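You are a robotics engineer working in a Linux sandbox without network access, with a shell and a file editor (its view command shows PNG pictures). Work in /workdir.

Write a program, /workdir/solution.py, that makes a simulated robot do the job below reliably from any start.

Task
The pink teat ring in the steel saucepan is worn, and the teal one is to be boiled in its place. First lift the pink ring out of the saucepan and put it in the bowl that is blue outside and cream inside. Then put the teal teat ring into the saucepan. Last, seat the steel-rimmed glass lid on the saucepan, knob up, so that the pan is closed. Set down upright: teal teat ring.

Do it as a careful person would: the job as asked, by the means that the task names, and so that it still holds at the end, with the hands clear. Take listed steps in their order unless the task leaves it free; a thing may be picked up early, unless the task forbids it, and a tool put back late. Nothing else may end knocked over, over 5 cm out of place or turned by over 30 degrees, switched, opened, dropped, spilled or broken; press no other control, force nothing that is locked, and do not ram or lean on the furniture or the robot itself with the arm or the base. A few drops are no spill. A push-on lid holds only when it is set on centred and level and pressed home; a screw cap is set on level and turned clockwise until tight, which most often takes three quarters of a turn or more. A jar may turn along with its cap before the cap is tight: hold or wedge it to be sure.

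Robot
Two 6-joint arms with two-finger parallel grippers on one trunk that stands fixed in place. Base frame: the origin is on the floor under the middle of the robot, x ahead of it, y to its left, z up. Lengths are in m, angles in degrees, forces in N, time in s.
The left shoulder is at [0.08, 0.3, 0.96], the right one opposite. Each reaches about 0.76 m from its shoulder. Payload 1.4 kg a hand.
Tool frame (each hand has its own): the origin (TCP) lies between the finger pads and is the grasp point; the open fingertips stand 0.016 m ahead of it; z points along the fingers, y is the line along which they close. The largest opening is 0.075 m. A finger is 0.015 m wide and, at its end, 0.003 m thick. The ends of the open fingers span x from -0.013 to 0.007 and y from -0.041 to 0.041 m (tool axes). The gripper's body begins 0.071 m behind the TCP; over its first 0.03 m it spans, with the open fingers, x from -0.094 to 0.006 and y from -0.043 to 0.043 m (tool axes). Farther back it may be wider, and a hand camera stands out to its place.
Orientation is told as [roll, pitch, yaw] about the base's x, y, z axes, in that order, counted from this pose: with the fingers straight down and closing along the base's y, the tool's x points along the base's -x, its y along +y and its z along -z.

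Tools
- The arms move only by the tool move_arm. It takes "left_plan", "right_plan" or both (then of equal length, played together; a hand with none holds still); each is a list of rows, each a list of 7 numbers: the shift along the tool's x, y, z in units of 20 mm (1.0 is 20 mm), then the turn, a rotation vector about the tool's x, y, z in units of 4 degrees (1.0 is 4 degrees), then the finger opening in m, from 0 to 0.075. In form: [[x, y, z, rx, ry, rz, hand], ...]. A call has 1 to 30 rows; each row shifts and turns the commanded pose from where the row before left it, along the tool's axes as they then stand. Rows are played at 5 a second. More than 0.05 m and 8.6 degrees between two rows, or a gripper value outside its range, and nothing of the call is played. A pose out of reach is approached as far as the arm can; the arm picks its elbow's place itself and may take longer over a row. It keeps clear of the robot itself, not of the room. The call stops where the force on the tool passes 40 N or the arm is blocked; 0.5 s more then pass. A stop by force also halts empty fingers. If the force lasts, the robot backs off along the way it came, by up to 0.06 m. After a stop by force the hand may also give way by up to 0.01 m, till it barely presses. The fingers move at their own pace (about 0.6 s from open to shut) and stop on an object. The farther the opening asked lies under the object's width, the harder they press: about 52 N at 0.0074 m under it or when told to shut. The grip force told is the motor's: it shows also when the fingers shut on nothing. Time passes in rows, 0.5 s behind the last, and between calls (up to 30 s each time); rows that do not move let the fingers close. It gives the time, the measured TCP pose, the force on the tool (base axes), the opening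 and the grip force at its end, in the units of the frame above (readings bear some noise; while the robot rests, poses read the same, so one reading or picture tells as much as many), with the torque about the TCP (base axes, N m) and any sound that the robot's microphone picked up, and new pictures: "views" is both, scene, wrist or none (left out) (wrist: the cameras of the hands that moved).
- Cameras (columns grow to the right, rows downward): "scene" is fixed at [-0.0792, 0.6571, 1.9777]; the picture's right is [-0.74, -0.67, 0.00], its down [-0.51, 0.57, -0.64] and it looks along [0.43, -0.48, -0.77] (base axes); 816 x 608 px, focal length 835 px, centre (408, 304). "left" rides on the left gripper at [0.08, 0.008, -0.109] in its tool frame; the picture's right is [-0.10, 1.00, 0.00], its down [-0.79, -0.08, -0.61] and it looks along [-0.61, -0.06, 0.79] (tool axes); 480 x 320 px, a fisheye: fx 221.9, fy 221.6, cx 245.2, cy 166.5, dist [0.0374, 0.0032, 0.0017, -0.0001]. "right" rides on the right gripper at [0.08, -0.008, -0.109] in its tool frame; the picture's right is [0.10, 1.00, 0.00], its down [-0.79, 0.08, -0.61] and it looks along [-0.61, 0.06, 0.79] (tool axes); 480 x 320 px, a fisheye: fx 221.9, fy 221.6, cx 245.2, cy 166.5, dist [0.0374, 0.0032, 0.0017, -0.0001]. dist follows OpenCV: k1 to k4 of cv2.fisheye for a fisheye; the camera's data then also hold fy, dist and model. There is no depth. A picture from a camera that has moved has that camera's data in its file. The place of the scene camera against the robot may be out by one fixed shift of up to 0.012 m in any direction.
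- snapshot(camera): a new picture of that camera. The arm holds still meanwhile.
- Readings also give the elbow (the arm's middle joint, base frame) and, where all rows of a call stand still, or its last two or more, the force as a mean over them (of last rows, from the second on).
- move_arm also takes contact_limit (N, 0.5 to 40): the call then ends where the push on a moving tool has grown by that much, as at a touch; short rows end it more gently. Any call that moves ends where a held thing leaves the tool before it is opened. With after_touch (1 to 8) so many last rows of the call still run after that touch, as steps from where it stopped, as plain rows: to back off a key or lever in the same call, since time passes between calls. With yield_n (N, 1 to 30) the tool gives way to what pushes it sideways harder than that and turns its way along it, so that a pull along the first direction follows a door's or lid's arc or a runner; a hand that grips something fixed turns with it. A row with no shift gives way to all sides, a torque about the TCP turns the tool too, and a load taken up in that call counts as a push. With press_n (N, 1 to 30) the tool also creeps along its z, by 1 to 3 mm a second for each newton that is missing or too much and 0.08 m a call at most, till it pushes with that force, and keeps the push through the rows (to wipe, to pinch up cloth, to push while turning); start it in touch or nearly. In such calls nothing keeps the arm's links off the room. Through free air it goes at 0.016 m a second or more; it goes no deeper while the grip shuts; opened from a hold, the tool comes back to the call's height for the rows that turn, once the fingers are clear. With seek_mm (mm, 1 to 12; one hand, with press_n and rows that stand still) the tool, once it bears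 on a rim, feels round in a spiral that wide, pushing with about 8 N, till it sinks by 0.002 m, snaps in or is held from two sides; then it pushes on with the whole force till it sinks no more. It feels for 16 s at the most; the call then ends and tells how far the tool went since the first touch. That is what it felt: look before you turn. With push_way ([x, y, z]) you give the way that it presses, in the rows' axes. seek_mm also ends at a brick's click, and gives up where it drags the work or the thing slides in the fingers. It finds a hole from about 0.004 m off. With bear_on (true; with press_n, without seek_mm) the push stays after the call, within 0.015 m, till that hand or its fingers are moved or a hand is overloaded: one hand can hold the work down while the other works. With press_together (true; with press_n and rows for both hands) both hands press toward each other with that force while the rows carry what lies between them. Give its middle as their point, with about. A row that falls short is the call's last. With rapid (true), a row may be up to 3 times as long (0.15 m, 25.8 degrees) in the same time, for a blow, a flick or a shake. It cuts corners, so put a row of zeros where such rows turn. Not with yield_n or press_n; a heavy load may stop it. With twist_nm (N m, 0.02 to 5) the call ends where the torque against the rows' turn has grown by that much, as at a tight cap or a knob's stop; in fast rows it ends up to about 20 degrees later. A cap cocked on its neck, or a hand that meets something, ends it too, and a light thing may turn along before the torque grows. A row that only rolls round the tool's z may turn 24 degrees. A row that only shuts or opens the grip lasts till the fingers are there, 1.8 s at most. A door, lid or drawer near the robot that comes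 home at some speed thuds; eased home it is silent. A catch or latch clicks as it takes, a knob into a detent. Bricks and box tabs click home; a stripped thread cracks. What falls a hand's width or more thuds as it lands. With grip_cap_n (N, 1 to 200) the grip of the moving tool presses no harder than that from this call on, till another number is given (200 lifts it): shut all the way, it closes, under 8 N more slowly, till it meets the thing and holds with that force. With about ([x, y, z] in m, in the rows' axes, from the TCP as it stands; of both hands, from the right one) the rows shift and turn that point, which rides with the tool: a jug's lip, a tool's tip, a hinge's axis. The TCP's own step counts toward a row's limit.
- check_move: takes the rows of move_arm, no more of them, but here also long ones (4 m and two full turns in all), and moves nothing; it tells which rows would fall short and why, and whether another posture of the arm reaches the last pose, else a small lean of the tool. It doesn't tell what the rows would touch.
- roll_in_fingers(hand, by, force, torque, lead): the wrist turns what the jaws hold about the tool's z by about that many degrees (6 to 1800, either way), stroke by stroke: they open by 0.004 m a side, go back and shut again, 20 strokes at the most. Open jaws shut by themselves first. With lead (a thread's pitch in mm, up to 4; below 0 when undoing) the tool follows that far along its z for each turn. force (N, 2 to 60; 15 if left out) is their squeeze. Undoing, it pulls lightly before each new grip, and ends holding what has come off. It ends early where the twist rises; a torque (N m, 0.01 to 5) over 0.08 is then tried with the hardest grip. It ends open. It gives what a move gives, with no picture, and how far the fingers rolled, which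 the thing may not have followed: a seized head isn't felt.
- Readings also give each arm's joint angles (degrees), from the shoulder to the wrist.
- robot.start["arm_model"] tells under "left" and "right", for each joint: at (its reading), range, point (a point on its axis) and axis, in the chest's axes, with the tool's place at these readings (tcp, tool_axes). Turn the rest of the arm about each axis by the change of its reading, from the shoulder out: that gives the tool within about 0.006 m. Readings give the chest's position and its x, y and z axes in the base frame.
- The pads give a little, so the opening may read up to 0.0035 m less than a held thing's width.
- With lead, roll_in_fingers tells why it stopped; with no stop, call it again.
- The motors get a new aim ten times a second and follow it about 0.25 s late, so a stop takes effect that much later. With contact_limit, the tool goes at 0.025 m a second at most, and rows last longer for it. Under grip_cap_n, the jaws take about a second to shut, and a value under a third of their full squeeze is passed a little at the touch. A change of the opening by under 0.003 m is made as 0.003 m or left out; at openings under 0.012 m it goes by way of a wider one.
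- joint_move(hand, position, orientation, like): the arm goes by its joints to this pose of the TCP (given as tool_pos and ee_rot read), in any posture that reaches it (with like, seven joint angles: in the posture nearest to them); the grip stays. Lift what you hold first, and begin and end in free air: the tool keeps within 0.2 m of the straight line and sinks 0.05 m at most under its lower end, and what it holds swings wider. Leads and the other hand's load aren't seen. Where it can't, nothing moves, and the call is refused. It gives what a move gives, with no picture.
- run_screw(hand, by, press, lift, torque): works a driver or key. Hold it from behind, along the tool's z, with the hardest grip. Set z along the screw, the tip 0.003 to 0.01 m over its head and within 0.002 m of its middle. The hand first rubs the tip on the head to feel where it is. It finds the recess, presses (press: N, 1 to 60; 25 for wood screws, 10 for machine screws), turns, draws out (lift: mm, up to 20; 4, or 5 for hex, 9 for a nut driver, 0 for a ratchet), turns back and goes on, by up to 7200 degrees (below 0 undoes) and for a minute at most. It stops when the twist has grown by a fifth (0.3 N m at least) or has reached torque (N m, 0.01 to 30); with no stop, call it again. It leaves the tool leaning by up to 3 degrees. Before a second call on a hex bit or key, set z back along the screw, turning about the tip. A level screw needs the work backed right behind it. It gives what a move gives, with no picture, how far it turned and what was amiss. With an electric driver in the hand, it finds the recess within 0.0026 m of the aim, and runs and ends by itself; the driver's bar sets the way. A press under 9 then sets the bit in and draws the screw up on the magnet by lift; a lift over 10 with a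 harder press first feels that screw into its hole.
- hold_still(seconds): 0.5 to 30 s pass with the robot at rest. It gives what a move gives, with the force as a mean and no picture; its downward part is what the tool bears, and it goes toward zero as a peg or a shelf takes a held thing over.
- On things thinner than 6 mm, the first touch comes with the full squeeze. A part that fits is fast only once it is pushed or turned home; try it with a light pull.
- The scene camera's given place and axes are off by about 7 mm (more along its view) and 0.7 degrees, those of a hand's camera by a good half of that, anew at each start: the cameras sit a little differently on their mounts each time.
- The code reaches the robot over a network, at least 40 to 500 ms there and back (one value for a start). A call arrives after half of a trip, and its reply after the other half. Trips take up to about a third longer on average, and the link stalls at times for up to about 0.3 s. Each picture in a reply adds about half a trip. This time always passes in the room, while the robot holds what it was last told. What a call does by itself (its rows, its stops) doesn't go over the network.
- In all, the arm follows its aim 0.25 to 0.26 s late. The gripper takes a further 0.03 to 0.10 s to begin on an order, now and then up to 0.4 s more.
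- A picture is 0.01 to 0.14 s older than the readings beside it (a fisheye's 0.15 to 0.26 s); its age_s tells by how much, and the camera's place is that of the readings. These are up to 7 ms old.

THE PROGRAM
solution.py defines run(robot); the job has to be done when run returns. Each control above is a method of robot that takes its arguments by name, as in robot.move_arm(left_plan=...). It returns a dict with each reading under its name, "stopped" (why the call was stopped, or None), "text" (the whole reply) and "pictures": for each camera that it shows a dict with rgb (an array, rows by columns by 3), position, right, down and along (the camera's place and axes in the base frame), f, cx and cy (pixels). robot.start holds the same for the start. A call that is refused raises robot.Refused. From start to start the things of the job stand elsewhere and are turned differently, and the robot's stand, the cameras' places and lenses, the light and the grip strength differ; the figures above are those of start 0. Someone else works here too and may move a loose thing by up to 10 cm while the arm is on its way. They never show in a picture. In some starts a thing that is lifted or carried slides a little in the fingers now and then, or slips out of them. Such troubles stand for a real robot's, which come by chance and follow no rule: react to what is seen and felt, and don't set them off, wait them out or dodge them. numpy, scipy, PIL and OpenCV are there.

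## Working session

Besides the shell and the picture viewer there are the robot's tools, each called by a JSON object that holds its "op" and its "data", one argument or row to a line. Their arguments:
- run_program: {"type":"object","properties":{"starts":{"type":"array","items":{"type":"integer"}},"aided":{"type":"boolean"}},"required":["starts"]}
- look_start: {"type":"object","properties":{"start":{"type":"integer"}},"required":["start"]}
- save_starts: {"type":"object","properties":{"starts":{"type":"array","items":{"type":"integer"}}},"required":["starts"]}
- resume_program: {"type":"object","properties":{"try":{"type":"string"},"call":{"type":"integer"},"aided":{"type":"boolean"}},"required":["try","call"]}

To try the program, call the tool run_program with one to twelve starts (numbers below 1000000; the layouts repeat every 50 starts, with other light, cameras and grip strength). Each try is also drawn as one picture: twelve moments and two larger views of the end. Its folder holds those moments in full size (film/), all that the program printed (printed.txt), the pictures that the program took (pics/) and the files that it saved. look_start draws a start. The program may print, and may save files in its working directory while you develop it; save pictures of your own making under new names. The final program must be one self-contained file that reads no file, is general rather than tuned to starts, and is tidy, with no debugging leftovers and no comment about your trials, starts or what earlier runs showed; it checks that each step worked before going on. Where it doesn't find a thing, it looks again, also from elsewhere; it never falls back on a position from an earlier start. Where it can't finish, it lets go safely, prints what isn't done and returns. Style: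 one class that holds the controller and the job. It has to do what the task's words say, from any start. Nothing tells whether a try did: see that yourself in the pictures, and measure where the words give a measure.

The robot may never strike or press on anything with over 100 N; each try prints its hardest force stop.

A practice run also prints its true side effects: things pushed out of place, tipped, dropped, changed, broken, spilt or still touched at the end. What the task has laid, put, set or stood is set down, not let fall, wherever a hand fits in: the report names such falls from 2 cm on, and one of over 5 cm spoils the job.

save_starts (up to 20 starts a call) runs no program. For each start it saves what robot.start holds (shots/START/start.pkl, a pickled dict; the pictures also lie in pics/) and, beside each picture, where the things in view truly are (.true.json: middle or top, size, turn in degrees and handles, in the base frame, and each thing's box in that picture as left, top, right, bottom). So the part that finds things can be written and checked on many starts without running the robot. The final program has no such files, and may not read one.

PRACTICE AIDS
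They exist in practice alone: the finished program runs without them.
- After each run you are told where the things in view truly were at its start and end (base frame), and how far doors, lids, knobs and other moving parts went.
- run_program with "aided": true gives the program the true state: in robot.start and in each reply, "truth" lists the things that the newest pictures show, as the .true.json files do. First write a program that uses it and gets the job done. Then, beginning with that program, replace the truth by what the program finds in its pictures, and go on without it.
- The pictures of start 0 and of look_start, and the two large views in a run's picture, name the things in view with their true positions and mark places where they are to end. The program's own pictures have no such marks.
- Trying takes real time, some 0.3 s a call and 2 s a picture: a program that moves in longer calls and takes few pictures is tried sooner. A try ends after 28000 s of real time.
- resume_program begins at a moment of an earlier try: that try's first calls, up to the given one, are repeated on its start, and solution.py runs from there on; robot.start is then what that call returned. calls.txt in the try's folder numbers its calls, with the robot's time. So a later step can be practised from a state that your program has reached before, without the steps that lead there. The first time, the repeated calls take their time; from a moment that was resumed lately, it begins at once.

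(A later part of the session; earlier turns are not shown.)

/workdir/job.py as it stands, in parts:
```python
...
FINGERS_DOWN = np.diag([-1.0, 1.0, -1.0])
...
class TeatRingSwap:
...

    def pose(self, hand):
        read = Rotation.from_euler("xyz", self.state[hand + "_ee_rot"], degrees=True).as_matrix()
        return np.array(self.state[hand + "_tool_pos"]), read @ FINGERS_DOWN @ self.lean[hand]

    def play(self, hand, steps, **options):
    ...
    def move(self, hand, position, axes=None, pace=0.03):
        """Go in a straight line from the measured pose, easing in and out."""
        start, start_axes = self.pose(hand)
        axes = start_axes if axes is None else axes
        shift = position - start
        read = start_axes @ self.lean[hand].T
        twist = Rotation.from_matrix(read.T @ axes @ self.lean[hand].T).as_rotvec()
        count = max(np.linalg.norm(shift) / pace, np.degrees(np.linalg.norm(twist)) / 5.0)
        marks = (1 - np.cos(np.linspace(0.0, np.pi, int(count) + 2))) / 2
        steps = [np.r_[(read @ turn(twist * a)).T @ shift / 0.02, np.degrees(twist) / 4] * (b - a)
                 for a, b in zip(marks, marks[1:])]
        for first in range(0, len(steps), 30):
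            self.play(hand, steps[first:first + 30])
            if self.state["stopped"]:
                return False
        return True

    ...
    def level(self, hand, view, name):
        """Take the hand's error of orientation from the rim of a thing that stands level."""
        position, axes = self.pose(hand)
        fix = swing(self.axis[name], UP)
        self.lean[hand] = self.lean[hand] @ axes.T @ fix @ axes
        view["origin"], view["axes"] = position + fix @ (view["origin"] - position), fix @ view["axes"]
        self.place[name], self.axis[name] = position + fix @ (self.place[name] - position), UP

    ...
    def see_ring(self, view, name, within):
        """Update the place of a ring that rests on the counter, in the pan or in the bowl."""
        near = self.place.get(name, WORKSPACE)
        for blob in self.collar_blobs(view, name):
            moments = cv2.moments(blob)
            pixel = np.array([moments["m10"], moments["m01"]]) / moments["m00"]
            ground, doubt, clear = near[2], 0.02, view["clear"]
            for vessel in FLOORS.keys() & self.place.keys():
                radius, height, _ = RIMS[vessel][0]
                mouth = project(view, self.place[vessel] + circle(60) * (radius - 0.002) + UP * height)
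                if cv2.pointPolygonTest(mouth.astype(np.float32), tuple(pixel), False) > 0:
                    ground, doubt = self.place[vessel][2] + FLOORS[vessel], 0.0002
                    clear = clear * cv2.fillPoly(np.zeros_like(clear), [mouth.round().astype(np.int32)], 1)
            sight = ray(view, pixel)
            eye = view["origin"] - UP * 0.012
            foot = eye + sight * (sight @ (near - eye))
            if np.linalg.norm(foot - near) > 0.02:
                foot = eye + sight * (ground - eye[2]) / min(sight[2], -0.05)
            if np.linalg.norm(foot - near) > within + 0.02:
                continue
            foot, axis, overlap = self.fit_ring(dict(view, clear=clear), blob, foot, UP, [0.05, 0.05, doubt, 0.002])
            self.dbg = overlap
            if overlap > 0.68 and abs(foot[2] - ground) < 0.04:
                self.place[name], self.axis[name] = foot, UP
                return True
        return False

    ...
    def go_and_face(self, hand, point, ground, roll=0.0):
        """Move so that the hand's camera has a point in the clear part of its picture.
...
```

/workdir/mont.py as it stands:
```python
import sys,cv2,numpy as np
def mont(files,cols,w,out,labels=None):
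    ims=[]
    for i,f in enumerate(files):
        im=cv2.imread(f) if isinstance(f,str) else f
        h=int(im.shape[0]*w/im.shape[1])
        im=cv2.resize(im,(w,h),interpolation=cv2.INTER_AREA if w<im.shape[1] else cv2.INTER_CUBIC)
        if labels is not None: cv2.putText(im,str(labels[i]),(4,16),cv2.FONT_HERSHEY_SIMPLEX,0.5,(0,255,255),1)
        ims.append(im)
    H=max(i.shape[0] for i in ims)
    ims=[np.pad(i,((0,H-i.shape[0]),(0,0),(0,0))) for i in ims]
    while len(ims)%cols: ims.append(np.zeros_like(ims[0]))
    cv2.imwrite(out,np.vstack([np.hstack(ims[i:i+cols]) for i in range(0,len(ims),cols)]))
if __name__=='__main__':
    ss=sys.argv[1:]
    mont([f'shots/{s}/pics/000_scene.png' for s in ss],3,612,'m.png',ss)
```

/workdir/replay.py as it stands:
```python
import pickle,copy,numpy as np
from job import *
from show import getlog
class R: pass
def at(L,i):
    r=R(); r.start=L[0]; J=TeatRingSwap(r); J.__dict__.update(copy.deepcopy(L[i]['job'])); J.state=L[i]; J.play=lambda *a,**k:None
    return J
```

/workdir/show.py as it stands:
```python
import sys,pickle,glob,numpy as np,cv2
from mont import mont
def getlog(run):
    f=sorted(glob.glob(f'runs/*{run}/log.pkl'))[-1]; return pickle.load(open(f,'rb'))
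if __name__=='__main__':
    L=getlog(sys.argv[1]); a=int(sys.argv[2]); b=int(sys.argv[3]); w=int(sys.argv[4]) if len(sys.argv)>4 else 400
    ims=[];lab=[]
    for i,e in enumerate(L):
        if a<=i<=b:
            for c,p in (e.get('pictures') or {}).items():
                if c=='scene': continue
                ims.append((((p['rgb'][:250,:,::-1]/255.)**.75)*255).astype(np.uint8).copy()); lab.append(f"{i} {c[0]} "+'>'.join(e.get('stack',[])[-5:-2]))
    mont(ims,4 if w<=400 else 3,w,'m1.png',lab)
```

```bash
cd /workdir && for s in 0 37 40 15 24 17; do echo "== $s"; grep -v '^ *\(File\|~\|try\|self\|raise\|Trace\|\^\)' runs/013_start$s/out.txt | grep -v held | cut -c1-130 | head -42; done
```

```text
== 0
locate bowl 0.0 True s0.96 [ 12.3   5.  -13.1]
locate bowl 0.0 True s0.96 [-0.1 -0.1 -0.1]
locate pan 0.0 True s0.93 [ 11.3  -0.5 -10.5]
locate pan 0.0 True s0.93 [-0.1  0.  -0.1]
locate pink 0.0 True s0.83 [ 5.  -4.7 -2.6]
locate pink 0.0 True s0.85 [ 1.5  1.3 -1.9]
check pink [ 36.4 289.2   4.7] 0.0
pink plan 0.0 40.0 0.0 cost 20.4 reach 0.0111 room 0.0109
pink 0.07 False s0.91 [ 1.9 -2.   1. ] err [ 0.7  1.5 -4.9] 
pink 0.042 False s0.88 [-0.2  0.4 -0.2] err [-2.6 -1.6  6. ] 
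pink 0.018 False s0.52 [0. 0. 0.] err [-0.2  0.1  0.5] 
pink 0.0 False s0.38 [0. 0. 0.] err [1.4 1.3 1.5] [ 2.5 -0.2 -0.1]
pink release 0.0 40.0 0.0 cost 0.0 reach 0.1334 room 0.0250 off 0.2
locate bowl 0.0 True s0.98 [ 3.1 -0.9 -0.3]
locate bowl 0.0 True s0.98 [-0.1  0.1 -0.1]
pink release 0.0 40.0 0.0 cost 0.0 reach 0.1281 room 0.0247 off 0.6
put 0.13 True s0.95 [-0.9  0.  -0.9] err [-3.8 -0.7  0.6]
put 0.07 True s0.94 [ 0.1 -0.1  0.5] err [ 0.3 -0.7  3.7]
put 0.042 True s0.97 [-0.2  0.5  0. ] err [ 0.2  0.  -0.4]
put 0.018 False s0.00 [0. 0. 0.] err [-0.9  0.1 -0.8]
put -0.002 False s0.00 [0. 0. 0.] err [-1.6 -1.  -0.4]
locate pink 0.0 True s0.90 [-0.9  1.1 -5.3]
locate pink 0.0 True s0.87 [ 3.1  0.6 -4.7]
locate pink 0.0 True s0.84 [ 2.9  0.3 -4.9]
locate pink 0.0 True s0.81 [ 2.5 -0.3 -4.8]
locate pink 0.0 True s0.76 [ 2.9  0.3 -4.3]
locate pink 0.0 True s0.74 [ 2.3 -0.2 -4.1]
locate pink 0.0 True s0.71 [ 2.3  0.9 -4. ]
locate pink 0.0 True s0.69 [ 2.5  0.5 -3.8]
locate pink 0.0 True s0.90 [ 5.2 16.5 -1.5]
locate pink 0.0 True s0.89 [ 2.9 -0.3 -5.1]
locate pink 0.0 True s0.87 [ 3.5  0.5 -4.7]
locate pink 0.0 True s0.84 [ 3.   0.7 -5. ]
locate pink 0.0 True s0.81 [ 2.8  1.1 -4.9]
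locate pink 0.0 True s0.78 [ 2.8  0.2 -4.6]
locate pink 0.0 True s0.73 [ 2.1  0.6 -4.2]
locate pink 0.0 True s0.70 [ 2.   0.7 -4. ]
locate pink 0.0 False s0.95 [-1.5  1.2 -0.8]
locate pink -75.0 False s0.98 [ 2.3 -0.4 -0.8]
locate pink 75.0 False s0.99 [-0.1 -1.3 -0.5]
locate pink 0.0 True s0.90 [-0.2  2.  -1.1]
check pink [-4.1  0.7 -0. ] 0.0
== 37
locate bowl 0.0 True s0.95 [-12.9   2.8   1.4]
locate bowl 0.0 True s0.95 [ 0.  -0.1 -0.1]
locate pan 0.0 True s0.97 [-18.3  17.1   7.9]
locate pan 0.0 True s0.97 [-0.  -0.   0.1]
locate pink 0.0 True s0.91 [-16.9  18.1   7.8]
locate pink 0.0 True s0.90 [ 2.9  2.3 -5.3]
locate pink 0.0 True s0.87 [ 3.   2.4 -4.8]
locate pink 0.0 True s0.83 [ 2.8  1.9 -5. ]
locate pink 0.0 True s0.79 [ 2.8  1.7 -5. ]
locate pink 0.0 True s0.74 [ 5.3  1.1 -4.1]
locate pink 0.0 True s0.72 [ 2.6  1.4 -4.2]
locate pink 0.0 True s0.69 [ 2.2  1.4 -4.5]
locate pink 0.0 True s0.89 [ 1.2  3.  -5.8]
locate pink 0.0 True s0.87 [ 3.   1.7 -5.2]
locate pink 0.0 True s0.83 [ 3.   1.9 -5.1]
locate pink 0.0 True s0.80 [ 2.9  1.6 -5. ]
locate pink 0.0 True s0.75 [ 3.3  0.4 -4.1]
locate pink 0.0 True s0.72 [ 2.7  1.5 -4.4]
locate pink 0.0 True s0.69 [ 2.3  1.5 -4.3]
locate pink 0.0 False s0.67 [-0.   0.1 -0.1]
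locate pink 0.0 False s0.91 [0.8 0.  1.5]
locate pink -75.0 False s1.00 [-4.1  0.3  1.7]
locate pink 75.0 False s1.00 [ 2.6 -5.5 -1.4]
locate pink 0.0 True s0.89 [-5.8 13.  -8.2]
locate pink 0.0 True s0.86 [ 3.1  1.9 -5.3]
locate pink 0.0 True s0.82 [ 3.3  1.8 -5. ]
locate pink 0.0 True s0.76 [ 3.   0.7 -3.5]
locate pink 0.0 True s0.74 [ 2.4  1.5 -4.2]
locate pink 0.0 True s0.71 [ 2.1  1.2 -3.8]
locate pink 0.0 True s0.70 [ 1.4  1.1 -2.4]
locate pink 0.0 True s0.72 [-0.6 -0.3  3.9]
RuntimeError: the pink was not found

== 40
locate bowl 0.0 True s0.93 [-8.3  7.4 13.8]
locate bowl 0.0 True s0.93 [ 0.1  0.2 -0.1]
locate pan 0.0 True s0.90 [-16.2  11.1  14.6]
locate pan 0.0 True s0.93 [ 0.1 -0.1 -0.1]
locate pink 0.0 True s0.80 [-5.9 18.7  4. ]
locate pink 0.0 True s0.79 [ 0.9  0.8 -0.9]
check pink [ 35.8 327.2  -9. ] 0.0
pink plan 0.0 42.0 -10.0 cost 12.8 reach 0.0114 room 0.0141
pink 0.07 False s0.78 [-0.4  0.8  1.9] err [ 1.9  1.5 -6.8] 
pink 0.042 False s0.50 [0. 0. 0.] err [-0.8 -0.3  6.2] 
pink 0.018 False s0.16 [0. 0. 0.] err [1.4 1.7 1.9] 
pink 0.0 False s0.37 [0. 0. 0.] err [ 0.   0.5 -0.6] [-0.1 -0.4 -0.6]
pink release 0.0 40.0 -5.0 cost 0.4 reach 0.0956 room 0.0183 off 5.1
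locate bowl 0.0 True s0.94 [-1.  -3.1  5.4]
locate bowl 0.0 True s0.95 [-0.3 -0.5  0.1]
pink release 0.0 40.0 -5.0 cost 0.4 reach 0.0891 room 0.0180 off 4.9
put 0.13 True s0.93 [ 0.1  1.3 -1.1] err [-7.2  0.2  0.2]
put 0.07 True s0.88 [1.  1.6 0. ] err [ 5.4 -0.5  7.4]
put 0.042 True s0.93 [ 0.3  1.8 -0. ] err [-0.2 -0.2 -3.5]
put 0.018 False s0.00 [0. 0. 0.] err [-4.  -1.5 -3.9]
put -0.002 False s0.00 [0. 0. 0.] err [0.9 0.6 1.6]
locate pink 0.0 True s0.90 [ 1.1 -2.8 -9.7]
locate pink 0.0 True s0.88 [ 3.   0.4 -5. ]
locate pink 0.0 True s0.86 [ 3.2 -0.1 -4.6]
locate pink 0.0 True s0.82 [ 2.9 -1.5 -5.7]
locate pink 0.0 True s0.79 [ 3.   0.4 -4.3]
locate pink 0.0 True s0.76 [ 2.5 -0.5 -4.6]
locate pink 0.0 True s0.73 [ 2.7  0.2 -4.1]
locate pink 0.0 True s0.70 [ 2.3 -0.3 -4.2]
locate pink 0.0 True s0.88 [ 0.8 -5.1 -6.9]
locate pink 0.0 True s0.86 [ 3.1 -0.5 -5.4]
locate pink 0.0 True s0.84 [ 3.5  0.6 -5.1]
locate pink 0.0 True s0.81 [ 3.2 -0.4 -5. ]
locate pink 0.0 True s0.76 [ 2.3 -0.6 -5.2]
locate pink 0.0 True s0.73 [ 2.3 -0.1 -4.3]
locate pink 0.0 True s0.71 [ 2.6  0.3 -3.9]
locate pink 0.0 True s0.69 [ 2.2  0.1 -4. ]
locate pink 0.0 False s0.93 [ 0.  -1.1 -2.6]
locate pink -75.0 False s0.94 [-1.4 -1.1  4.6]
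locate pink 75.0 False s0.87 [8.5 1.5 0. ]
locate pink 0.0 True s0.83 [-8.2 -5.8 -9.3]
locate pink 0.0 True s0.79 [ -5.4  -2.8 -53.9]
== 15
locate bowl 0.0 True s0.97 [17.5 29.5  1.6]
locate bowl 0.0 True s0.95 [-1.3  1.6  0.9]
locate pan 0.0 True s0.95 [10.  15.1 -4.1]
locate pan 0.0 True s0.96 [-0.  -0.  -0.1]
locate pink 0.0 True s0.89 [ 1.5  1.7 -4.5]
locate pink 0.0 True s0.86 [ 2.1  1.6 -4.7]
locate pink 0.0 True s0.82 [ 2.4  1.5 -4.2]
locate pink 0.0 True s0.79 [ 2.2  1.4 -4.3]
locate pink 0.0 True s0.76 [ 2.   1.4 -4.3]
locate pink 0.0 True s0.72 [ 1.1  1.9 -3.5]
locate pink 0.0 True s0.69 [ 2.   1.  -3.8]
locate pink 0.0 False s0.67 [-0.2 -0.1  0. ]
locate pink 0.0 False s0.94 [-0.7 -1.6  0.1]
locate pink -75.0 False s1.00 [-5.7  2.5 -0.4]
locate pink 75.0 False s1.00 [ 8.7 -3.8  2.9]
locate pink 0.0 True s0.86 [-5.2 -0.9 -9.9]
locate pink 0.0 True s0.82 [ 2.2  1.5 -4.6]
locate pink 0.0 True s0.79 [ 2.2  1.4 -4.4]
locate pink 0.0 True s0.76 [ 2.2  1.2 -4.2]
locate pink 0.0 True s0.71 [ 1.5  0.5 -4.5]
locate pink 0.0 True s0.69 [ 1.9  1.5 -3.7]
locate pink 0.0 False s0.67 [-0.1  0.1  0. ]
locate pink -75.0 False s0.62 [-5.1 -0.2 -0.1]
locate pink 0.0 True s0.88 [ 7.2 -3.1 -6.7]
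locate pink 0.0 True s0.84 [ 2.4  1.5 -4.5]
locate pink 0.0 True s0.81 [ 2.2  1.5 -4.3]
locate pink 0.0 True s0.77 [ 1.4  2.9 -3.4]
locate pink 0.0 True s0.75 [ 1.5  1.2 -3.5]
locate pink 0.0 True s0.73 [ 1.   0.7 -2.6]
check pink [ 47.9 291.5 -27.6] 0.0
pink plan 0.0 20.0 0.0 cost 2.0 reach 0.0158 room 0.0334
pink 0.07 True s0.72 [ 2.7  2.4 -0.2] err [2.2 1.6 4.9] 
pink 0.042 True s0.73 [-1.8 -0.2  2.9] err [-1.8 -1.7  2.9] 
pink 0.018 False s0.42 [0. 0. 0.] err [-1.  -1.2  4.7] 
pink 0.0 False s0.19 [0. 0. 0.] err [-0.2 -0.2  3.8] [ 0.6 -0.   2.4]
locate pink 0.0 True s0.92 [-19.  -13.8  18.3]
locate pink 0.0 True s0.88 [11.6 10.2 -5.1]
locate pink 0.0 False s0.00 [22.7 19.7 -8.5]
locate pink -75.0 False s0.00 [0. 0. 0.]
locate pink 75.0 False s0.51 [ 47.1 -16.5 -18.7]
locate pink 0.0 False s0.50 [0. 0. 0.]
locate pink -75.0 False s0.50 [0. 0. 0.]
== 24
locate bowl 0.0 True s0.92 [ 6.5 21.2 14.5]
locate bowl 0.0 True s0.95 [ 0.5 -0.   0.2]
locate pan 0.0 True s0.97 [-0.9 14.8 10.5]
locate pan 0.0 True s0.94 [ 0.  -0.2  0.1]
locate pink 0.0 True s0.91 [ 3.7  2.6 -5.3]
locate pink 0.0 True s0.88 [ 3.6  2.7 -5.1]
locate pink 0.0 True s0.84 [ 3.6  2.3 -5.3]
locate pink 0.0 True s0.81 [ 3.5  2.4 -5.3]
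locate pink 0.0 True s0.74 [ 3.7  0.7 -4.8]
locate pink 0.0 True s0.71 [ 3.1  2.  -4.9]
locate pink 0.0 True s0.68 [ 2.8  2.  -4.7]
locate pink 0.0 False s0.66 [ 0.  -0.1  0. ]
locate pink 0.0 False s0.94 [ 0.7 -2.3  0.1]
locate pink -75.0 False s1.00 [-2.4 -0.8 -2.9]
locate pink 75.0 False s0.99 [ 1.7 -2.1  1.8]
RuntimeError: the pink was not found

== 17
locate bowl 0.0 True s0.97 [10.4 13.6 -8. ]
locate bowl 0.0 True s0.97 [-0.  -0.2  0.1]
locate pan 0.0 True s0.97 [ 6.1 11.  -7.4]
locate pan 0.0 True s0.97 [-0.  -0.2 -0.1]
locate pink 0.0 True s0.91 [ 4.1  9.8 -2.5]
locate pink 0.0 True s0.91 [ 3.4  1.8 -5.4]
locate pink 0.0 True s0.89 [ 3.3  2.  -5.4]
locate pink 0.0 True s0.85 [ 3.2  1.8 -5.2]
locate pink 0.0 True s0.82 [ 3.2  1.8 -4.9]
locate pink 0.0 True s0.77 [ 3.8  1.5 -4.1]
locate pink 0.0 True s0.74 [ 2.9  1.6 -4.8]
locate pink 0.0 True s0.71 [ 2.7  1.5 -4.8]
locate pink 0.0 True s0.90 [ 3.2  2.3 -6.2]
locate pink 0.0 True s0.86 [ 3.6  2.3 -5.3]
locate pink 0.0 True s0.82 [ 3.4  2.  -5.5]
locate pink 0.0 True s0.77 [ 3.2  0.9 -4.7]
locate pink 0.0 True s0.73 [ 2.9  1.7 -4.6]
locate pink 0.0 True s0.70 [ 2.8  1.5 -4.5]
locate pink 0.0 False s0.67 [-0.   0.1 -0.1]
locate pink -75.0 True s0.91 [-19.4 -12.1  31.7]
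locate pink 0.0 False s0.94 [ 0.7 -2.1  0.2]
locate pink -75.0 False s1.00 [-3.8  1.1  0.1]
locate pink 75.0 False s1.00 [ 4.7 -3.8  0.4]
locate pink 0.0 True s0.78 [ 5.9 -3.8 -6.1]
locate pink 0.0 True s0.75 [ 2.9  1.7 -4.7]
locate pink 0.0 True s0.72 [ 2.9  1.6 -4.8]
locate pink 0.0 True s0.69 [ 2.6  1.7 -4.7]
locate pink 0.0 False s0.64 [ 1.6 -1.9  0. ]
locate pink -75.0 True s0.91 [-22.2 -11.2  35.1]
locate pink -75.0 True s0.85 [ 1.2 -2.  -6.6]
locate pink -75.0 True s0.72 [ -1.4   4.7 -14.3]
    r=f(**k); j=s.job
Refused: row 7 steps farther than a row can; nothing moved
```

```bash
cd /workdir && tail -30 runs/013_start17/out.txt | grep -A1 job.py | cut -c1-150 | tail -12; python - <<'E'
from show import *
ims=[];lab=[]
for run in ('013_start24','013_start40','013_start17'):
    L=getlog(run); n=0
    for i,e in enumerate(L):
        for c,p in (e.get('pictures') or {}).items():
            if c=='right' and i>12 and 'confirm' in e['stack'] and abs(e['right_joint angles'][6])>40 and n<3:
                n+=1; ims.append((((p['rgb'][:,:,::-1]/255.)**.75)*255).astype(np.uint8).copy()); lab.append(f'{run} {i}')
mont(ims,4,480,'m1.png',lab)
E
```

```text
--
  File "/workdir/job.py", line 556, in locate
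    self.go_and_face(hand, np.array([x, y * SIDE[hand], WORKSPACE[2]]), WORKSPACE[2])
--
  File "/workdir/job.py", line 518, in go_and_face
    self.move(hand, position, axes)
--
  File "/workdir/job.py", line 172, in move
    self.play(hand, steps[first:first + 30])
--
  File "/workdir/job.py", line 158, in play
    self.state = self.robot.move_arm(**{hand + "_plan": rows}, **options)
```

View /workdir/m1.png

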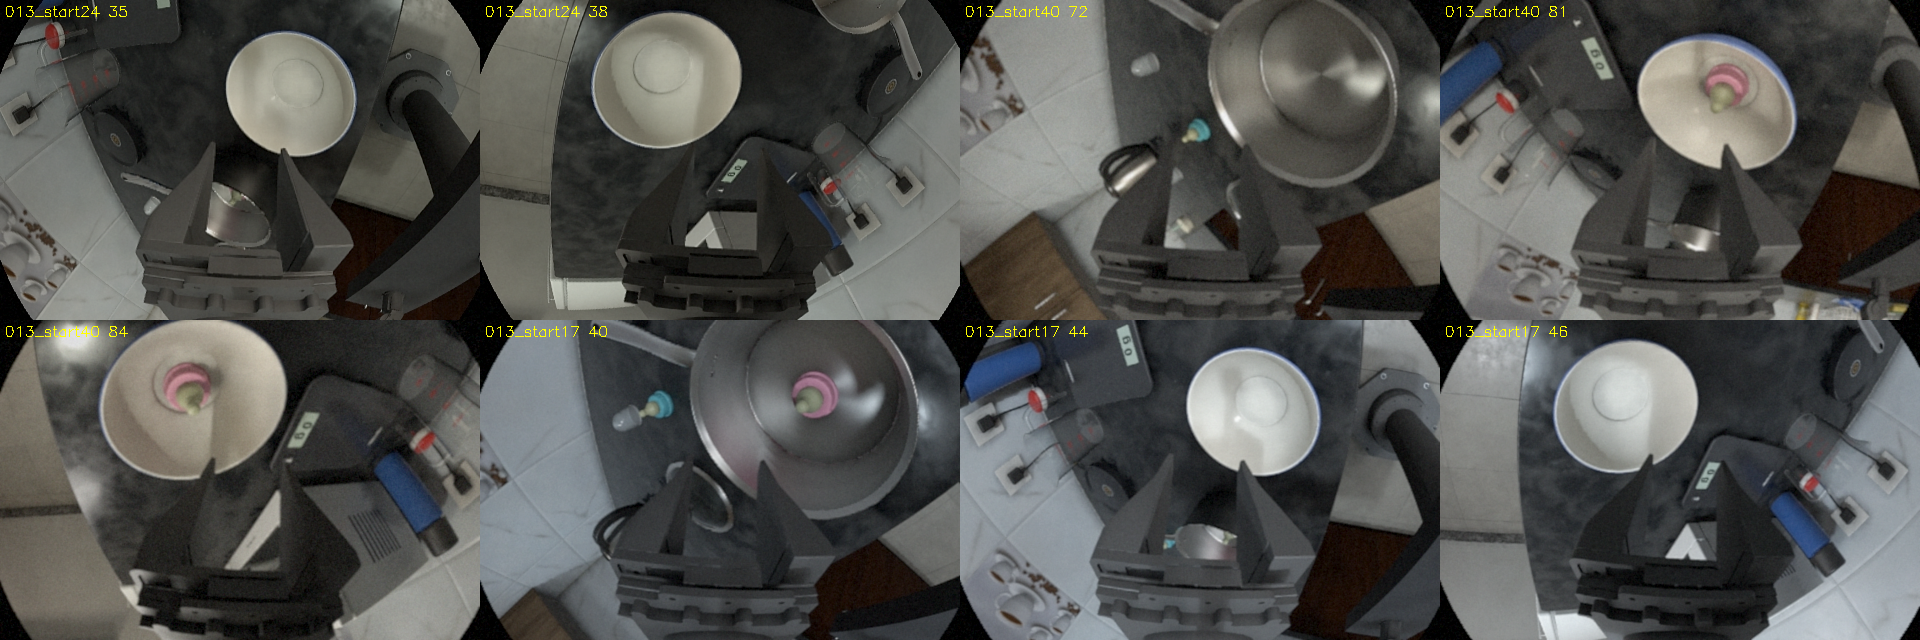

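```bash
cd /workdir && python - <<'E'
from replay import *
L=getlog('013_start17'); J=at(L,len(L)-1)
for e in L[-4:]: print(e['call'],e['stack'],e.get('right_tool_pos'),e.get('right_ee_rot'))
def play(hand,steps,**k):
    s=np.array(steps); print(np.round(np.linalg.norm(s[:,:3],axis=1)*20,1),np.round(np.linalg.norm(s[:,3:],axis=1)*4,1))
J.play=play
for x, y in ((0.5, 0.3), (0.7, 0.3), (0.65, 0.05), (0.5, 0.0), (0.45, 0.5)):
    J.go_and_face('right',np.array([x,-y,.85]),.85)
print(np.degrees(Rotation.from_matrix(J.lean['right']).as_rotvec()), J.lean['right']@J.lean['right'].T)
E
```

```text
move_arm ['run', 'transfer', 'locate', 'confirm', 'see', 'look', 'play'] [0.5523, -0.0129, 1.0386] [-35.7, -8.3, 107.0]
move_arm ['run', 'transfer', 'locate', 'confirm', 'see', 'look', 'play'] [0.5523, -0.013, 1.0387] [-35.7, -8.3, 107.0]
move_arm ['run', 'transfer', 'locate', 'go_and_face', 'move', 'play'] [0.3777, -0.0661, 1.041] [-1.1, -23.4, 34.3]
move_arm ['run', 'transfer', 'locate', 'look', 'play'] [0.3777, -0.0661, 1.0409] [-1.1, -23.4, 34.4]
[ 9.7 27.5 41.1 48.5 48.5 41.1 27.5  9.7] [1.3 3.8 5.6 6.6 6.6 5.6 3.8 1.3]
[ 7.6 21.9 34.2 43.1 47.7 47.7 43.1 34.2 21.9  7.6] [0.9 2.5 3.9 5.  5.5 5.5 5.  3.9 2.5 0.9]
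[13.3 34.9 43.1 34.9 13.3] [1.3 3.5 4.3 3.5 1.3]
[ 6.1 18.  28.8 37.9 44.9 49.2 50.7 49.2 44.9 37.9 28.8 18.   6.1] [0.9 2.6 4.2 5.6 6.6 7.2 7.5 7.2 6.6 5.6 4.2 2.6 0.9]
[-0.74318826 -0.83135714 -0.5070269 ] [[1.16364855e+00 5.54322791e-03 3.59379343e-02]
 [5.54322791e-03 1.12722699e+00 9.89097038e-04]
 [3.59379343e-02 9.89097038e-04 1.17069062e+00]]
```

```bash
cd /workdir && python - <<'E'
s=open('job.py').read()
def rep(a,b,n=1):
    global s
    assert s.count(a)==1,(s.count(a),a)
    s=s.replace(a,b)
rep('''    def pose(self, hand):
        read = Rotation.from_euler("xyz", self.state[hand + "_ee_rot"], degrees=True).as_matrix()
        return np.array(self.state[hand + "_tool_pos"]), read @ FINGERS_DOWN @ self.lean[hand]
''','''    def read_axes(self, hand):
        return Rotation.from_euler("xyz", self.state[hand + "_ee_rot"], degrees=True).as_matrix() @ FINGERS_DOWN

    def pose(self, hand):
        return np.array(self.state[hand + "_tool_pos"]), self.read_axes(hand) @ self.lean[hand]
''')
rep("        read = start_axes @ self.lean[hand].T\n","        read = self.read_axes(hand)\n")
rep("self.lean[hand] = self.lean[hand] @ axes.T @ fix @ axes","self.lean[hand] = self.read_axes(hand).T @ fix @ axes")
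rep('''            if np.linalg.norm(foot - near) > 0.02:
                foot = eye''','''            if clear is not view["clear"] or np.linalg.norm(foot - near) > 0.02:
                foot = eye''')
open('job.py','w').write(s)
E
cat > summ.py <<'E'
import glob,sys,os,re,pickle,numpy as np
n=sys.argv[1] if len(sys.argv)>1 and sys.argv[1]!='-' else sorted(os.listdir('runs'))[-1][:3]
pat=sys.argv[2] if len(sys.argv)>2 else r' plan |check (pink|teal|lid) \[ *-?\d+\.\d* +-?\d+\.\d* |STOP|Error|Refused|not seen|locate \w+ \S+ False|(pink|teal|lid) 0.0 \w+ s\S+ \[.*\] err|NOTE'
for d in sorted(glob.glob(f'runs/{n}_*'),key=lambda x:int(x.split('start')[1])):
    t=open(d+'/out.txt').read().split('\n'); print('==',d[5:])
    k=0
    for l in t:
        if re.search(pat,l) and not re.search(r'check .*\d{3}\.',l):
            k+=1
            if k<40: print('  ',l[:150])
E
```

```text
(no output)
```

{"op": "run_program", "data": {
  "starts": [0,37,24,15],
  "aided": true
}}

```text
start 0: the program ran to its end; ended at 228 s after 146 calls; force stops 0; side effects: none; picture: runs/014_start0/film.png
truly, at the start (base frame, m): teat ring middle [0.55, 0.08, 0.881], turned -90.0 degrees; cereal bowl middle [0.507, -0.217, 0.884], turned 0.0 degrees; teat ring middle [0.802, 0.216, 0.876], turned -11.0 degrees; saucepan middle [0.633, 0.08, 0.899], turned 0.0 degrees; saucepan lid middle [0.62, 0.315, 0.879], turned -136.0 degrees; top drawer middle [0.599, 0.247, 0.706], slid to 0.0 (shut 0.0, open 0.38); kitchen scale tare button middle [0.682, -0.329, 0.869], slid to -0.0 (shut 0.0, open 0.002); teat cover middle [0.687, 0.633, 0.875], turned -90.0 degrees; pan cupboard left door middle [0.419, -0.236, 0.454], turned to 0.0 degrees (shut 0.0, open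 100.0)
truly, at the end (base frame, m): teat ring middle [0.503, -0.218, 0.884], turned -117.0 degrees; cereal bowl middle [0.507, -0.217, 0.884], turned 0.0 degrees; teat ring middle [0.795, 0.215, 0.876], turned -9.0 degrees; saucepan middle [0.633, 0.08, 0.899], turned 0.0 degrees; saucepan lid middle [0.62, 0.315, 0.879], turned -136.0 degrees; spare teat cover middle [0.85, 0.3, 0.875], turned -90.0 degrees; top drawer middle [0.599, 0.247, 0.706], slid to 0.0 (shut 0.0, open 0.38); kettle base middle [0.91, 0.06, 0.861], turned -90.0 degrees; teat cover middle [0.687, 0.633, 0.875], turned -90.0 degrees
truly, parts that move: top drawer slides from 0 (shut) to 380 (open) mm: 0 at the start, 0 to 0 on the way, 0 at the end; kitchen scale tare button slides from 0 (shut) to 2 (open) mm: -0 at the start, -0 to -0 on the way, -0 at the end; pan cupboard left door turns from 0 (shut) to 100 (open) degrees: 0 at the start, 0 to 0 on the way, 0 at the end; microwave door turns from 0 (shut) to 100 (open) degrees: 0 at the start, 0 to 0 on the way, 0 at the end; kettle switch turns from 0 (shut) to 14 (open) degrees: 0 at the start, 0 to 0 on the way, 0 at the end

start 37: the program ran to its end; ended at 212 s after 161 calls; force stops 0; side effects: none; picture: runs/014_start37/film.png
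truly, at the start (base frame, m): teat ring middle [0.55, -0.02, 0.881], turned -90.0 degrees; cereal bowl middle [0.514, -0.356, 0.884], turned 70.0 degrees; teat ring middle [0.781, 0.13, 0.876], turned 52.0 degrees; saucepan middle [0.633, -0.02, 0.899], turned 0.0 degrees; saucepan lid middle [0.564, 0.289, 0.879], turned 49.0 degrees; top drawer middle [0.599, 0.147, 0.706], slid to 0.0 (shut 0.0, open 0.38); teat cover middle [0.687, 0.533, 0.875], turned -90.0 degrees; kitchen scale tare button middle [0.682, -0.429, 0.869], slid to -0.0 (shut 0.0, open 0.002); pan cupboard left door middle [0.419, -0.336, 0.454], turned to 0.0 degrees (shut 0.0, open 100.0)
truly, at the end (base frame, m): teat ring middle [0.514, -0.355, 0.884], turned -129.0 degrees; cereal bowl middle [0.514, -0.356, 0.884], turned 70.0 degrees; teat ring middle [0.553, -0.019, 0.881], turned 37.0 degrees; saucepan middle [0.633, -0.02, 0.899], turned 0.0 degrees; saucepan lid middle [0.564, 0.289, 0.879], turned 49.0 degrees; teat cover middle [0.687, 0.533, 0.875], turned -90.0 degrees; top drawer middle [0.599, 0.147, 0.706], slid to 0.0 (shut 0.0, open 0.38); spare teat cover middle [0.85, 0.2, 0.875], turned -90.0 degrees
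truly, parts that move: top drawer slides from 0 (shut) to 380 (open) mm: 0 at the start, 0 to 0 on the way, 0 at the end; kitchen scale tare button slides from 0 (shut) to 2 (open) mm: -0 at the start, -0 to -0 on the way, -0 at the end; pan cupboard left door turns from 0 (shut) to 100 (open) degrees: 0 at the start, 0 to 0 on the way, 0 at the end; microwave door turns from 0 (shut) to 100 (open) degrees: 0 at the start, 0 to 0 on the way, 0 at the end; kettle switch turns from 0 (shut) to 14 (open) degrees: 0 at the start, 0 to 0 on the way, 0 at the end; kettle lid turns from 0 (shut) to 85 (open) degrees: -0 at the start, -0 to -0 on the way, -0 at the end

start 24: the program ran to its end; ended at 214 s after 165 calls; force stops 0; side effects: none; picture: runs/014_start24/film.png
truly, at the start (base frame, m): teat ring middle [0.55, 0.03, 0.881], turned -90.0 degrees; cereal bowl middle [0.477, -0.199, 0.884], turned -6.0 degrees; teat ring middle [0.777, 0.219, 0.876], turned -149.0 degrees; saucepan middle [0.633, 0.03, 0.899], turned 0.0 degrees; saucepan lid middle [0.55, 0.374, 0.879], turned 86.0 degrees; top drawer middle [0.599, 0.197, 0.706], slid to 0.0 (shut 0.0, open 0.38); kitchen scale tare button middle [0.682, -0.379, 0.869], slid to -0.0 (shut 0.0, open 0.002); teat cover middle [0.687, 0.583, 0.875], turned -90.0 degrees; pan cupboard left door middle [0.419, -0.286, 0.454], turned to 0.0 degrees (shut 0.0, open 100.0)
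truly, at the end (base frame, m): teat ring middle [0.474, -0.199, 0.884], turned -111.0 degrees; cereal bowl middle [0.477, -0.199, 0.884], turned -6.0 degrees; teat ring middle [0.553, 0.034, 0.881], turned -170.0 degrees; saucepan middle [0.633, 0.03, 0.899], turned 0.0 degrees; saucepan lid middle [0.55, 0.374, 0.879], turned 86.0 degrees; teat cover middle [0.687, 0.583, 0.875], turned -90.0 degrees; top drawer middle [0.599, 0.197, 0.706], slid to 0.0 (shut 0.0, open 0.38)
truly, parts that move: top drawer slides from 0 (shut) to 380 (open) mm: 0 at the start, 0 to 0 on the way, 0 at the end; kitchen scale tare button slides from 0 (shut) to 2 (open) mm: -0 at the start, -0 to -0 on the way, -0 at the end; pan cupboard left door turns from 0 (shut) to 100 (open) degrees: 0 at the start, 0 to 0 on the way, 0 at the end; kettle switch turns from 0 (shut) to 14 (open) degrees: 0 at the start, 0 to 0 on the way, 0 at the end; kettle lid turns from 0 (shut) to 85 (open) degrees: -0 at the start, -0 to -0 on the way, -0 at the end

start 15: the program ran to its end; ended at 218 s after 156 calls; force stops 0; side effects: none; picture: runs/014_start15/film.png
truly, at the start (base frame, m): teat ring middle [0.5, -0.02, 0.881], turned -90.0 degrees; cereal bowl middle [0.459, -0.295, 0.884], turned -97.0 degrees; teat ring middle [0.576, 0.129, 0.876], turned -101.0 degrees; saucepan middle [0.583, -0.02, 0.899], turned 0.0 degrees; saucepan lid middle [0.434, 0.3, 0.879], turned 128.0 degrees; top drawer middle [0.549, 0.147, 0.706], slid to 0.0 (shut 0.0, open 0.38); kitchen scale tare button middle [0.632, -0.429, 0.869], slid to -0.0 (shut 0.0, open 0.002); teat cover middle [0.637, 0.533, 0.875], turned -90.0 degrees; kitchen scale middle [0.715, -0.37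, 0.859], turned -87.0 degrees; pan cupboard left door middle [0.369, -0.336, 0.454], turned to 0.0 degrees (shut 0.0, open 100.0)
truly, at the end (base frame, m): teat ring middle [0.461, -0.299, 0.884], turned -123.0 degrees; cereal bowl middle [0.459, -0.295, 0.884], turned -97.0 degrees; teat ring middle [0.5, -0.016, 0.881], turned -118.0 degrees; saucepan middle [0.583, -0.02, 0.899], turned 0.0 degrees; saucepan lid middle [0.467, 0.256, 0.879], turned 128.0 degrees; top drawer middle [0.549, 0.147, 0.706], slid to 0.0 (shut 0.0, open 0.38); teat cover middle [0.637, 0.533, 0.875], turned -90.0 degrees; kitchen scale tare button middle [0.632, -0.429, 0.869], slid to -0.0 (shut 0.0, open 0.002)
truly, parts that move: top drawer slides from 0 (shut) to 380 (open) mm: 0 at the start, 0 to 0 on the way, 0 at the end; kitchen scale tare button slides from 0 (shut) to 2 (open) mm: -0 at the start, -0 to -0 on the way, -0 at the end; pan cupboard left door turns from 0 (shut) to 100 (open) degrees: 0 at the start, 0 to 0 on the way, 0 at the end; microwave door turns from 0 (shut) to 100 (open) degrees: 0 at the start, 0 to 0 on the way, 0 at the end; middle drawer slides from 0 (shut) to 380 (open) mm: 0 at the start, 0 to 0 on the way, 0 at the end
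```

```bash
cd /workdir && python summ.py
```

```text
== 014_start0
   pink plan 0.0 42.0 0.0 cost 9.6 reach 0.0183 room 0.0134
   pink 0.0 False s0.45 [0. 0. 0.] err [-2.1 -2.3 -1.8] [-3.6  0.6  0.7]
   check pink [-5.1 -1.3 -0. ] 0.0
   teal plan 0.0 68.0 -45.0 cost 49.7 reach 0.0109 room 0.0159
   teal 0.0 False s0.63 [0. 0. 0.] err [-0.5  1.2 -0.8] [ 0.  -1.5  0.3]
   teal plan 0.0 68.0 -45.0 cost 46.2 reach 0.0141 room 0.0158
   teal 0.0 False s0.63 [0. 0. 0.] err [ 0.5 -0.  -1.2] [-0.6 -0.7 -0.9]
   teal plan 0.0 66.0 -40.0 cost 46.0 reach 0.0090 room 0.0167
   teal 0.0 False s0.65 [0. 0. 0.] err [-1.4  0.2 -2.8] [-2.4 -2.1  0.1]
   teal plan 0.0 66.0 -40.0 cost 44.6 reach 0.0096 room 0.0167
   teal 0.0 False s0.64 [0. 0. 0.] err [-0.1  0.1 -2. ] [-1.4 -1.3 -0.6]
   teal plan 0.0 66.0 -40.0 cost 42.4 reach 0.0108 room 0.0167
   teal 0.0 False s0.65 [0. 0. 0.] err [-0.5  0.4 -1. ] [-0.6 -1.   0.1]
   teal plan 0.0 66.0 -40.0 cost 43.7 reach 0.0101 room 0.0167
   teal 0.0 False s0.64 [0. 0. 0.] err [-0.7  0.4 -1.8] [-1.4 -1.5 -0. ]
       raise RuntimeError("failed")
   RuntimeError: failed
== 014_start15
   pink plan 0.0 22.0 0.0 cost 2.2 reach 0.0197 room 0.0288
   pink 0.0 True s0.95 [-1.5  2.5  0.6] err [-0.1 -1.  -0.3] [-1.   3.7 -0.5]
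   check pink [ 0.7 -4.4 -0. ] 0.0
   teal plan 0.0 28.0 0.0 cost 2.8 reach 0.0213 room 0.0223
   teal 0.0 True s0.89 [-0.5 -1.7  0.1] err [-0.7  1.8 -1.3] [-1.8 -3.3 -0.6]
   check teal [-0.3  2.7 -0.1] 0.0
   lid plan 0.0 40.0 0.0 cost 4.0 reach 0.1830 room 0.0544
   lid plan 0.0 40.0 0.0 cost 4.0 reach 0.1640 room 0.0544
   lid plan 0.0 40.0 0.0 cost 4.0 reach 0.1639 room 0.0544
   lid plan 0.0 40.0 0.0 cost 4.0 reach 0.1643 room 0.0544
   lid plan 0.0 40.0 0.0 cost 4.0 reach 0.1644 room 0.0544
   lid plan 0.0 40.0 0.0 cost 4.0 reach 0.1637 room 0.0544
       raise RuntimeError("failed")
   RuntimeError: failed
== 014_start24
   pink plan 0.0 36.0 0.0 cost 3.6 reach 0.0229 room 0.0184
   pink 0.0 False s0.57 [0. 0. 0.] err [ 1.  -0.2  1.1] [1.3 0.7 0.5]
   check pink [-4.1 -0.3 -0. ] 0.0
   teal plan 0.0 62.0 10.0 cost 15.8 reach 0.0135 room 0.0160
   teal 0.0 True s0.81 [-1.1  0.1 -0.9] err [-0.4 -0.2 -0.1] [ 1.1  0.  -0.3]
     held not seen
   check teal [ 3.1  3.3 -0.1] 0.0
   lid plan 0.0 40.0 0.0 cost 4.0 reach 0.1195 room 0.0544
   lid plan 0.0 40.0 0.0 cost 4.0 reach 0.1197 room 0.0544
   lid plan 0.0 40.0 0.0 cost 4.0 reach 0.1192 room 0.0544
   lid plan 0.0 40.0 0.0 cost 4.0 reach 0.1177 room 0.0544
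   lid plan 0.0 40.0 0.0 cost 4.0 reach 0.1200 room 0.0544
   lid plan 0.0 40.0 0.0 cost 4.0 reach 0.1188 room 0.0544
       raise RuntimeError("failed")
   RuntimeError: failed
== 014_start37
   pink plan 0.0 28.0 0.0 cost 2.9 reach 0.0151 room 0.0249
   pink 0.0 False s0.67 [ 1.9 -1.2  0.6] err [-0.6  1.2  0.4] [-0.9 -3.3  0.3]
   check pink [-0.6  1.5 -0. ] 0.0
   teal plan 0.0 66.0 30.0 cost 29.1 reach 0.0123 room 0.0172
   teal 0.0 True s0.70 [-5.   2.7 -1. ] err [-1.8  0.5 -1.6] [ 1.4  0.8 -3.6]
     held not seen
   check teal [ 2.5  0.2 -0.1] 0.0
   lid plan 0.0 46.0 0.0 cost 4.6 reach 0.1380 room 0.0531
   lid plan 0.0 46.0 0.0 cost 4.6 reach 0.1400 room 0.0531
   lid plan 0.0 46.0 0.0 cost 4.6 reach 0.1378 room 0.0531
   lid plan 0.0 46.0 0.0 cost 4.6 reach 0.1385 room 0.0531
   lid plan 0.0 46.0 0.0 cost 4.6 reach 0.1378 room 0.0531
   lid plan 0.0 46.0 0.0 cost 4.6 reach 0.1398 room 0.0531
       raise RuntimeError("failed")
   RuntimeError: failed
```

```bash
cd /workdir && grep -h -A12 -m1 'lid plan' runs/014_start{15,24,37}/out.txt | cut -c1-130; grep -A22 -m1 'teal plan' runs/014_start37/out.txt | cut -c1-130;  grep -A6 -m1 'teal plan' runs/014_start0/out.txt | cut -c1-130
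cat > pics.py <<'E'
import sys
from show import *
def grab(run,cond,n,skip=0):
    L=getlog(run); out=[]
    for i,e in enumerate(L):
        for c,p in (e.get('pictures') or {}).items():
            if c!='scene' and i>0 and cond(e,c): out.append(((((p['rgb'][:250,:,::-1]/255.)**.75)*255).astype(np.uint8).copy(),f'{run} {i}'))
    return out[skip:skip+n]
def out(items,cols=4,w=480): mont([a for a,b in items],cols,w,'m1.png',[b for a,b in items])
E
python - <<'E'
from pics import *
it=grab('014_start0',lambda e,c:c=='left' and 'approach' in e['stack'],4)
it+=grab('014_start37',lambda e,c:c=='left' and 'pick' in e['stack'],6,1)
it+=grab('014_start24',lambda e,c:c=='left' and 'approach' in e['stack'] and e['job']['grip']['left']>.07,2)
out(it)
E
```

```text
lid plan 0.0 40.0 0.0 cost 4.0 reach 0.1830 room 0.0544
lid 0.07 True s0.82 [ 1.1 -1.8 -0.2] err [-0.1  0.2  3.6] 
lid 0.042 True s0.67 [ 33.9 -44.9   0.2] err [-0.5  0.6  0.5] 
locate lid 0.0 True s0.90 [-2.8  1.7 -0.3]
locate lid 0.0 True s0.88 [0.2 0.1 0.2]
check lid [-36.2 270.7 -89.9] 0.0
lid plan 0.0 40.0 0.0 cost 4.0 reach 0.1640 room 0.0544
lid 0.07 True s0.71 [ 0.   0.1 -1. ] err [-0.6  0.5  4.8] 
lid 0.042 True s0.65 [ 0.9 -0.9  0.8] err [0.9 0.5 0.1] 
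lid 0.018 False s0.59 [0. 0. 0.] err [ 1.3 -0.9 -1.2] 
locate lid 0.0 True s0.90 [-0.9  1.4  0.5]
check lid [-36.1 271.3 -89.6] 0.0
lid plan 0.0 40.0 0.0 cost 4.0 reach 0.1639 room 0.0544
--
lid plan 0.0 40.0 0.0 cost 4.0 reach 0.1195 room 0.0544
lid 0.07 True s0.83 [ 1.8 -5.3  3.9] err [0.6 1.5 9.9] 
lid 0.042 True s0.76 [ 0.8 -3.1  0.5] err [-0.8  1.1  0.1] 
lid 0.018 False s0.54 [0. 0. 0.] err [-5.5 -0.1 -8.2] 
locate lid 0.0 True s0.94 [-1.9  3.7 -4.4]
locate lid 0.0 True s0.95 [ 0. -0.  0.]
check lid [  0.5 353.9 -91.3] 0.0
lid plan 0.0 40.0 0.0 cost 4.0 reach 0.1197 room 0.0544
lid 0.07 True s0.81 [1.2 0.3 4. ] err [1.1 1.7 9.5] 
lid 0.042 True s0.78 [ 0.2 -2.9  0.3] err [-1.3  0.2 -1.4] 
lid 0.018 False s0.58 [0. 0. 0.] err [-4.3  1.3 -7.3] 
locate lid 0.0 True s0.93 [-0.9  2.4 -4.2]
locate lid 0.0 True s0.91 [-0.3  0.2 -0. ]
--
lid plan 0.0 46.0 0.0 cost 4.6 reach 0.1380 room 0.0531
lid 0.07 True s0.75 [-0.8 -1.2  4.3] err [-0.2  0.4  9. ] 
lid 0.042 True s0.61 [ 0.7 -1.1  0.5] err [ 0.4  1.6 -0.9] 
lid 0.018 False s0.58 [0. 0. 0.] err [-4.7  1.5 -6.7] 
locate lid 0.0 True s0.90 [-0.5  0.9 -6. ]
locate lid 0.0 True s0.91 [-0.  -0.5  0.2]
check lid [ 15.2 313.8 -95.6] 0.0
lid plan 0.0 46.0 0.0 cost 4.6 reach 0.1400 room 0.0531
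lid 0.07 True s0.75 [-0.5  1.   5.4] err [1.  0.4 7.8] 
lid 0.042 True s0.63 [ 0.8 -1.4  0.6] err [-0.2 -0.1  0.1] 
lid 0.018 False s0.57 [0. 0. 0.] err [-5.5  1.1 -7.6] 
locate lid 0.0 True s0.90 [ 0.3 -0.3 -5.1]
locate lid 0.0 True s0.92 [-0.2 -0.4 -0. ]
teal plan 0.0 66.0 30.0 cost 29.1 reach 0.0123 room 0.0172
teal 0.07 True s0.92 [3.4 2.4 3.5] err [ 1.9 -2.1  8.7] 
teal 0.042 True s0.92 [-2.3  1.   0.2] err [-2.9  0.7 -8.8] 
teal 0.018 True s0.78 [-0.3 -1.  -0.2] err [ 2.1 -1.6  4. ] 
teal 0.0 True s0.70 [-5.   2.7 -1. ] err [-1.8  0.5 -1.6] [ 1.4  0.8 -3.6]
  held [ 12.6  -0.6 -10. ] [ -6.8 -18.5] s0.95 0.0103
teal release 0.0 48.0 5.0 cost 6.8 reach 0.0751 room 0.0150 off 17.1
  held [  7.5  -4.7 -13.8] [13.7 -8.7] s0.95 0.0103
locate pan 0.0 True s1.00 [-1.3  2.3  3. ]
  held [  7.7  -4.6 -13.8] [13.4 -9.4] s0.95 0.0103
locate pan 0.0 True s1.00 [ 0.1 -0.2 -0.1]
teal release 0.0 46.0 5.0 cost 6.3 reach 0.0650 room 0.0164 off 18.9
  held [  6.2  -4.1 -13.1] [13.5 -8.2] s0.96 0.0097
put 0.13 True s1.00 [ 1.   1.3 -0.2] err [-4.6  2.7  5.5]
  held [  7.1  -4.7 -14.1] [15.1 -9.3] s0.96 0.0097
put 0.07 True s0.98 [ 0.2 -1.2 -0.4] err [-1.1 -1.7  6.2]
  held not seen
put 0.042 True s0.85 [-0.1 -0.7  0.5] err [-2.5  0.5 -5.8]
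put 0.018 False s0.00 [0. 0. 0.] err [-0.7  0.9 -0.3]
put -0.002 False s0.00 [0. 0. 0.] err [ 0.5 -0.5  1.8]
locate teal 0.0 True s0.71 [3.  1.1 0.3]
locate teal 0.0 True s0.70 [-0.1  0.1 -0.1]
check teal [ 2.5  0.2 -0.1] 0.0
teal plan 0.0 68.0 -45.0 cost 49.7 reach 0.0109 room 0.0159
teal 0.07 True s0.93 [-4.5  2.1  5.5] err [ 0.8 -1.3  3.2] 
teal 0.042 True s0.83 [-1.4  0.1  0.3] err [-2.4  0.1 -7.7] 
teal 0.018 True s0.79 [-0.9  0.7  0.4] err [3.  1.  6.9] 
teal 0.0 False s0.63 [0. 0. 0.] err [-0.5  1.2 -0.8] [ 0.  -1.5  0.3]
locate teal 0.0 True s0.90 [ 3.6 -1.8 -4.6]
locate teal 0.0 True s0.90 [-0.1 -0.2  0.1]
```

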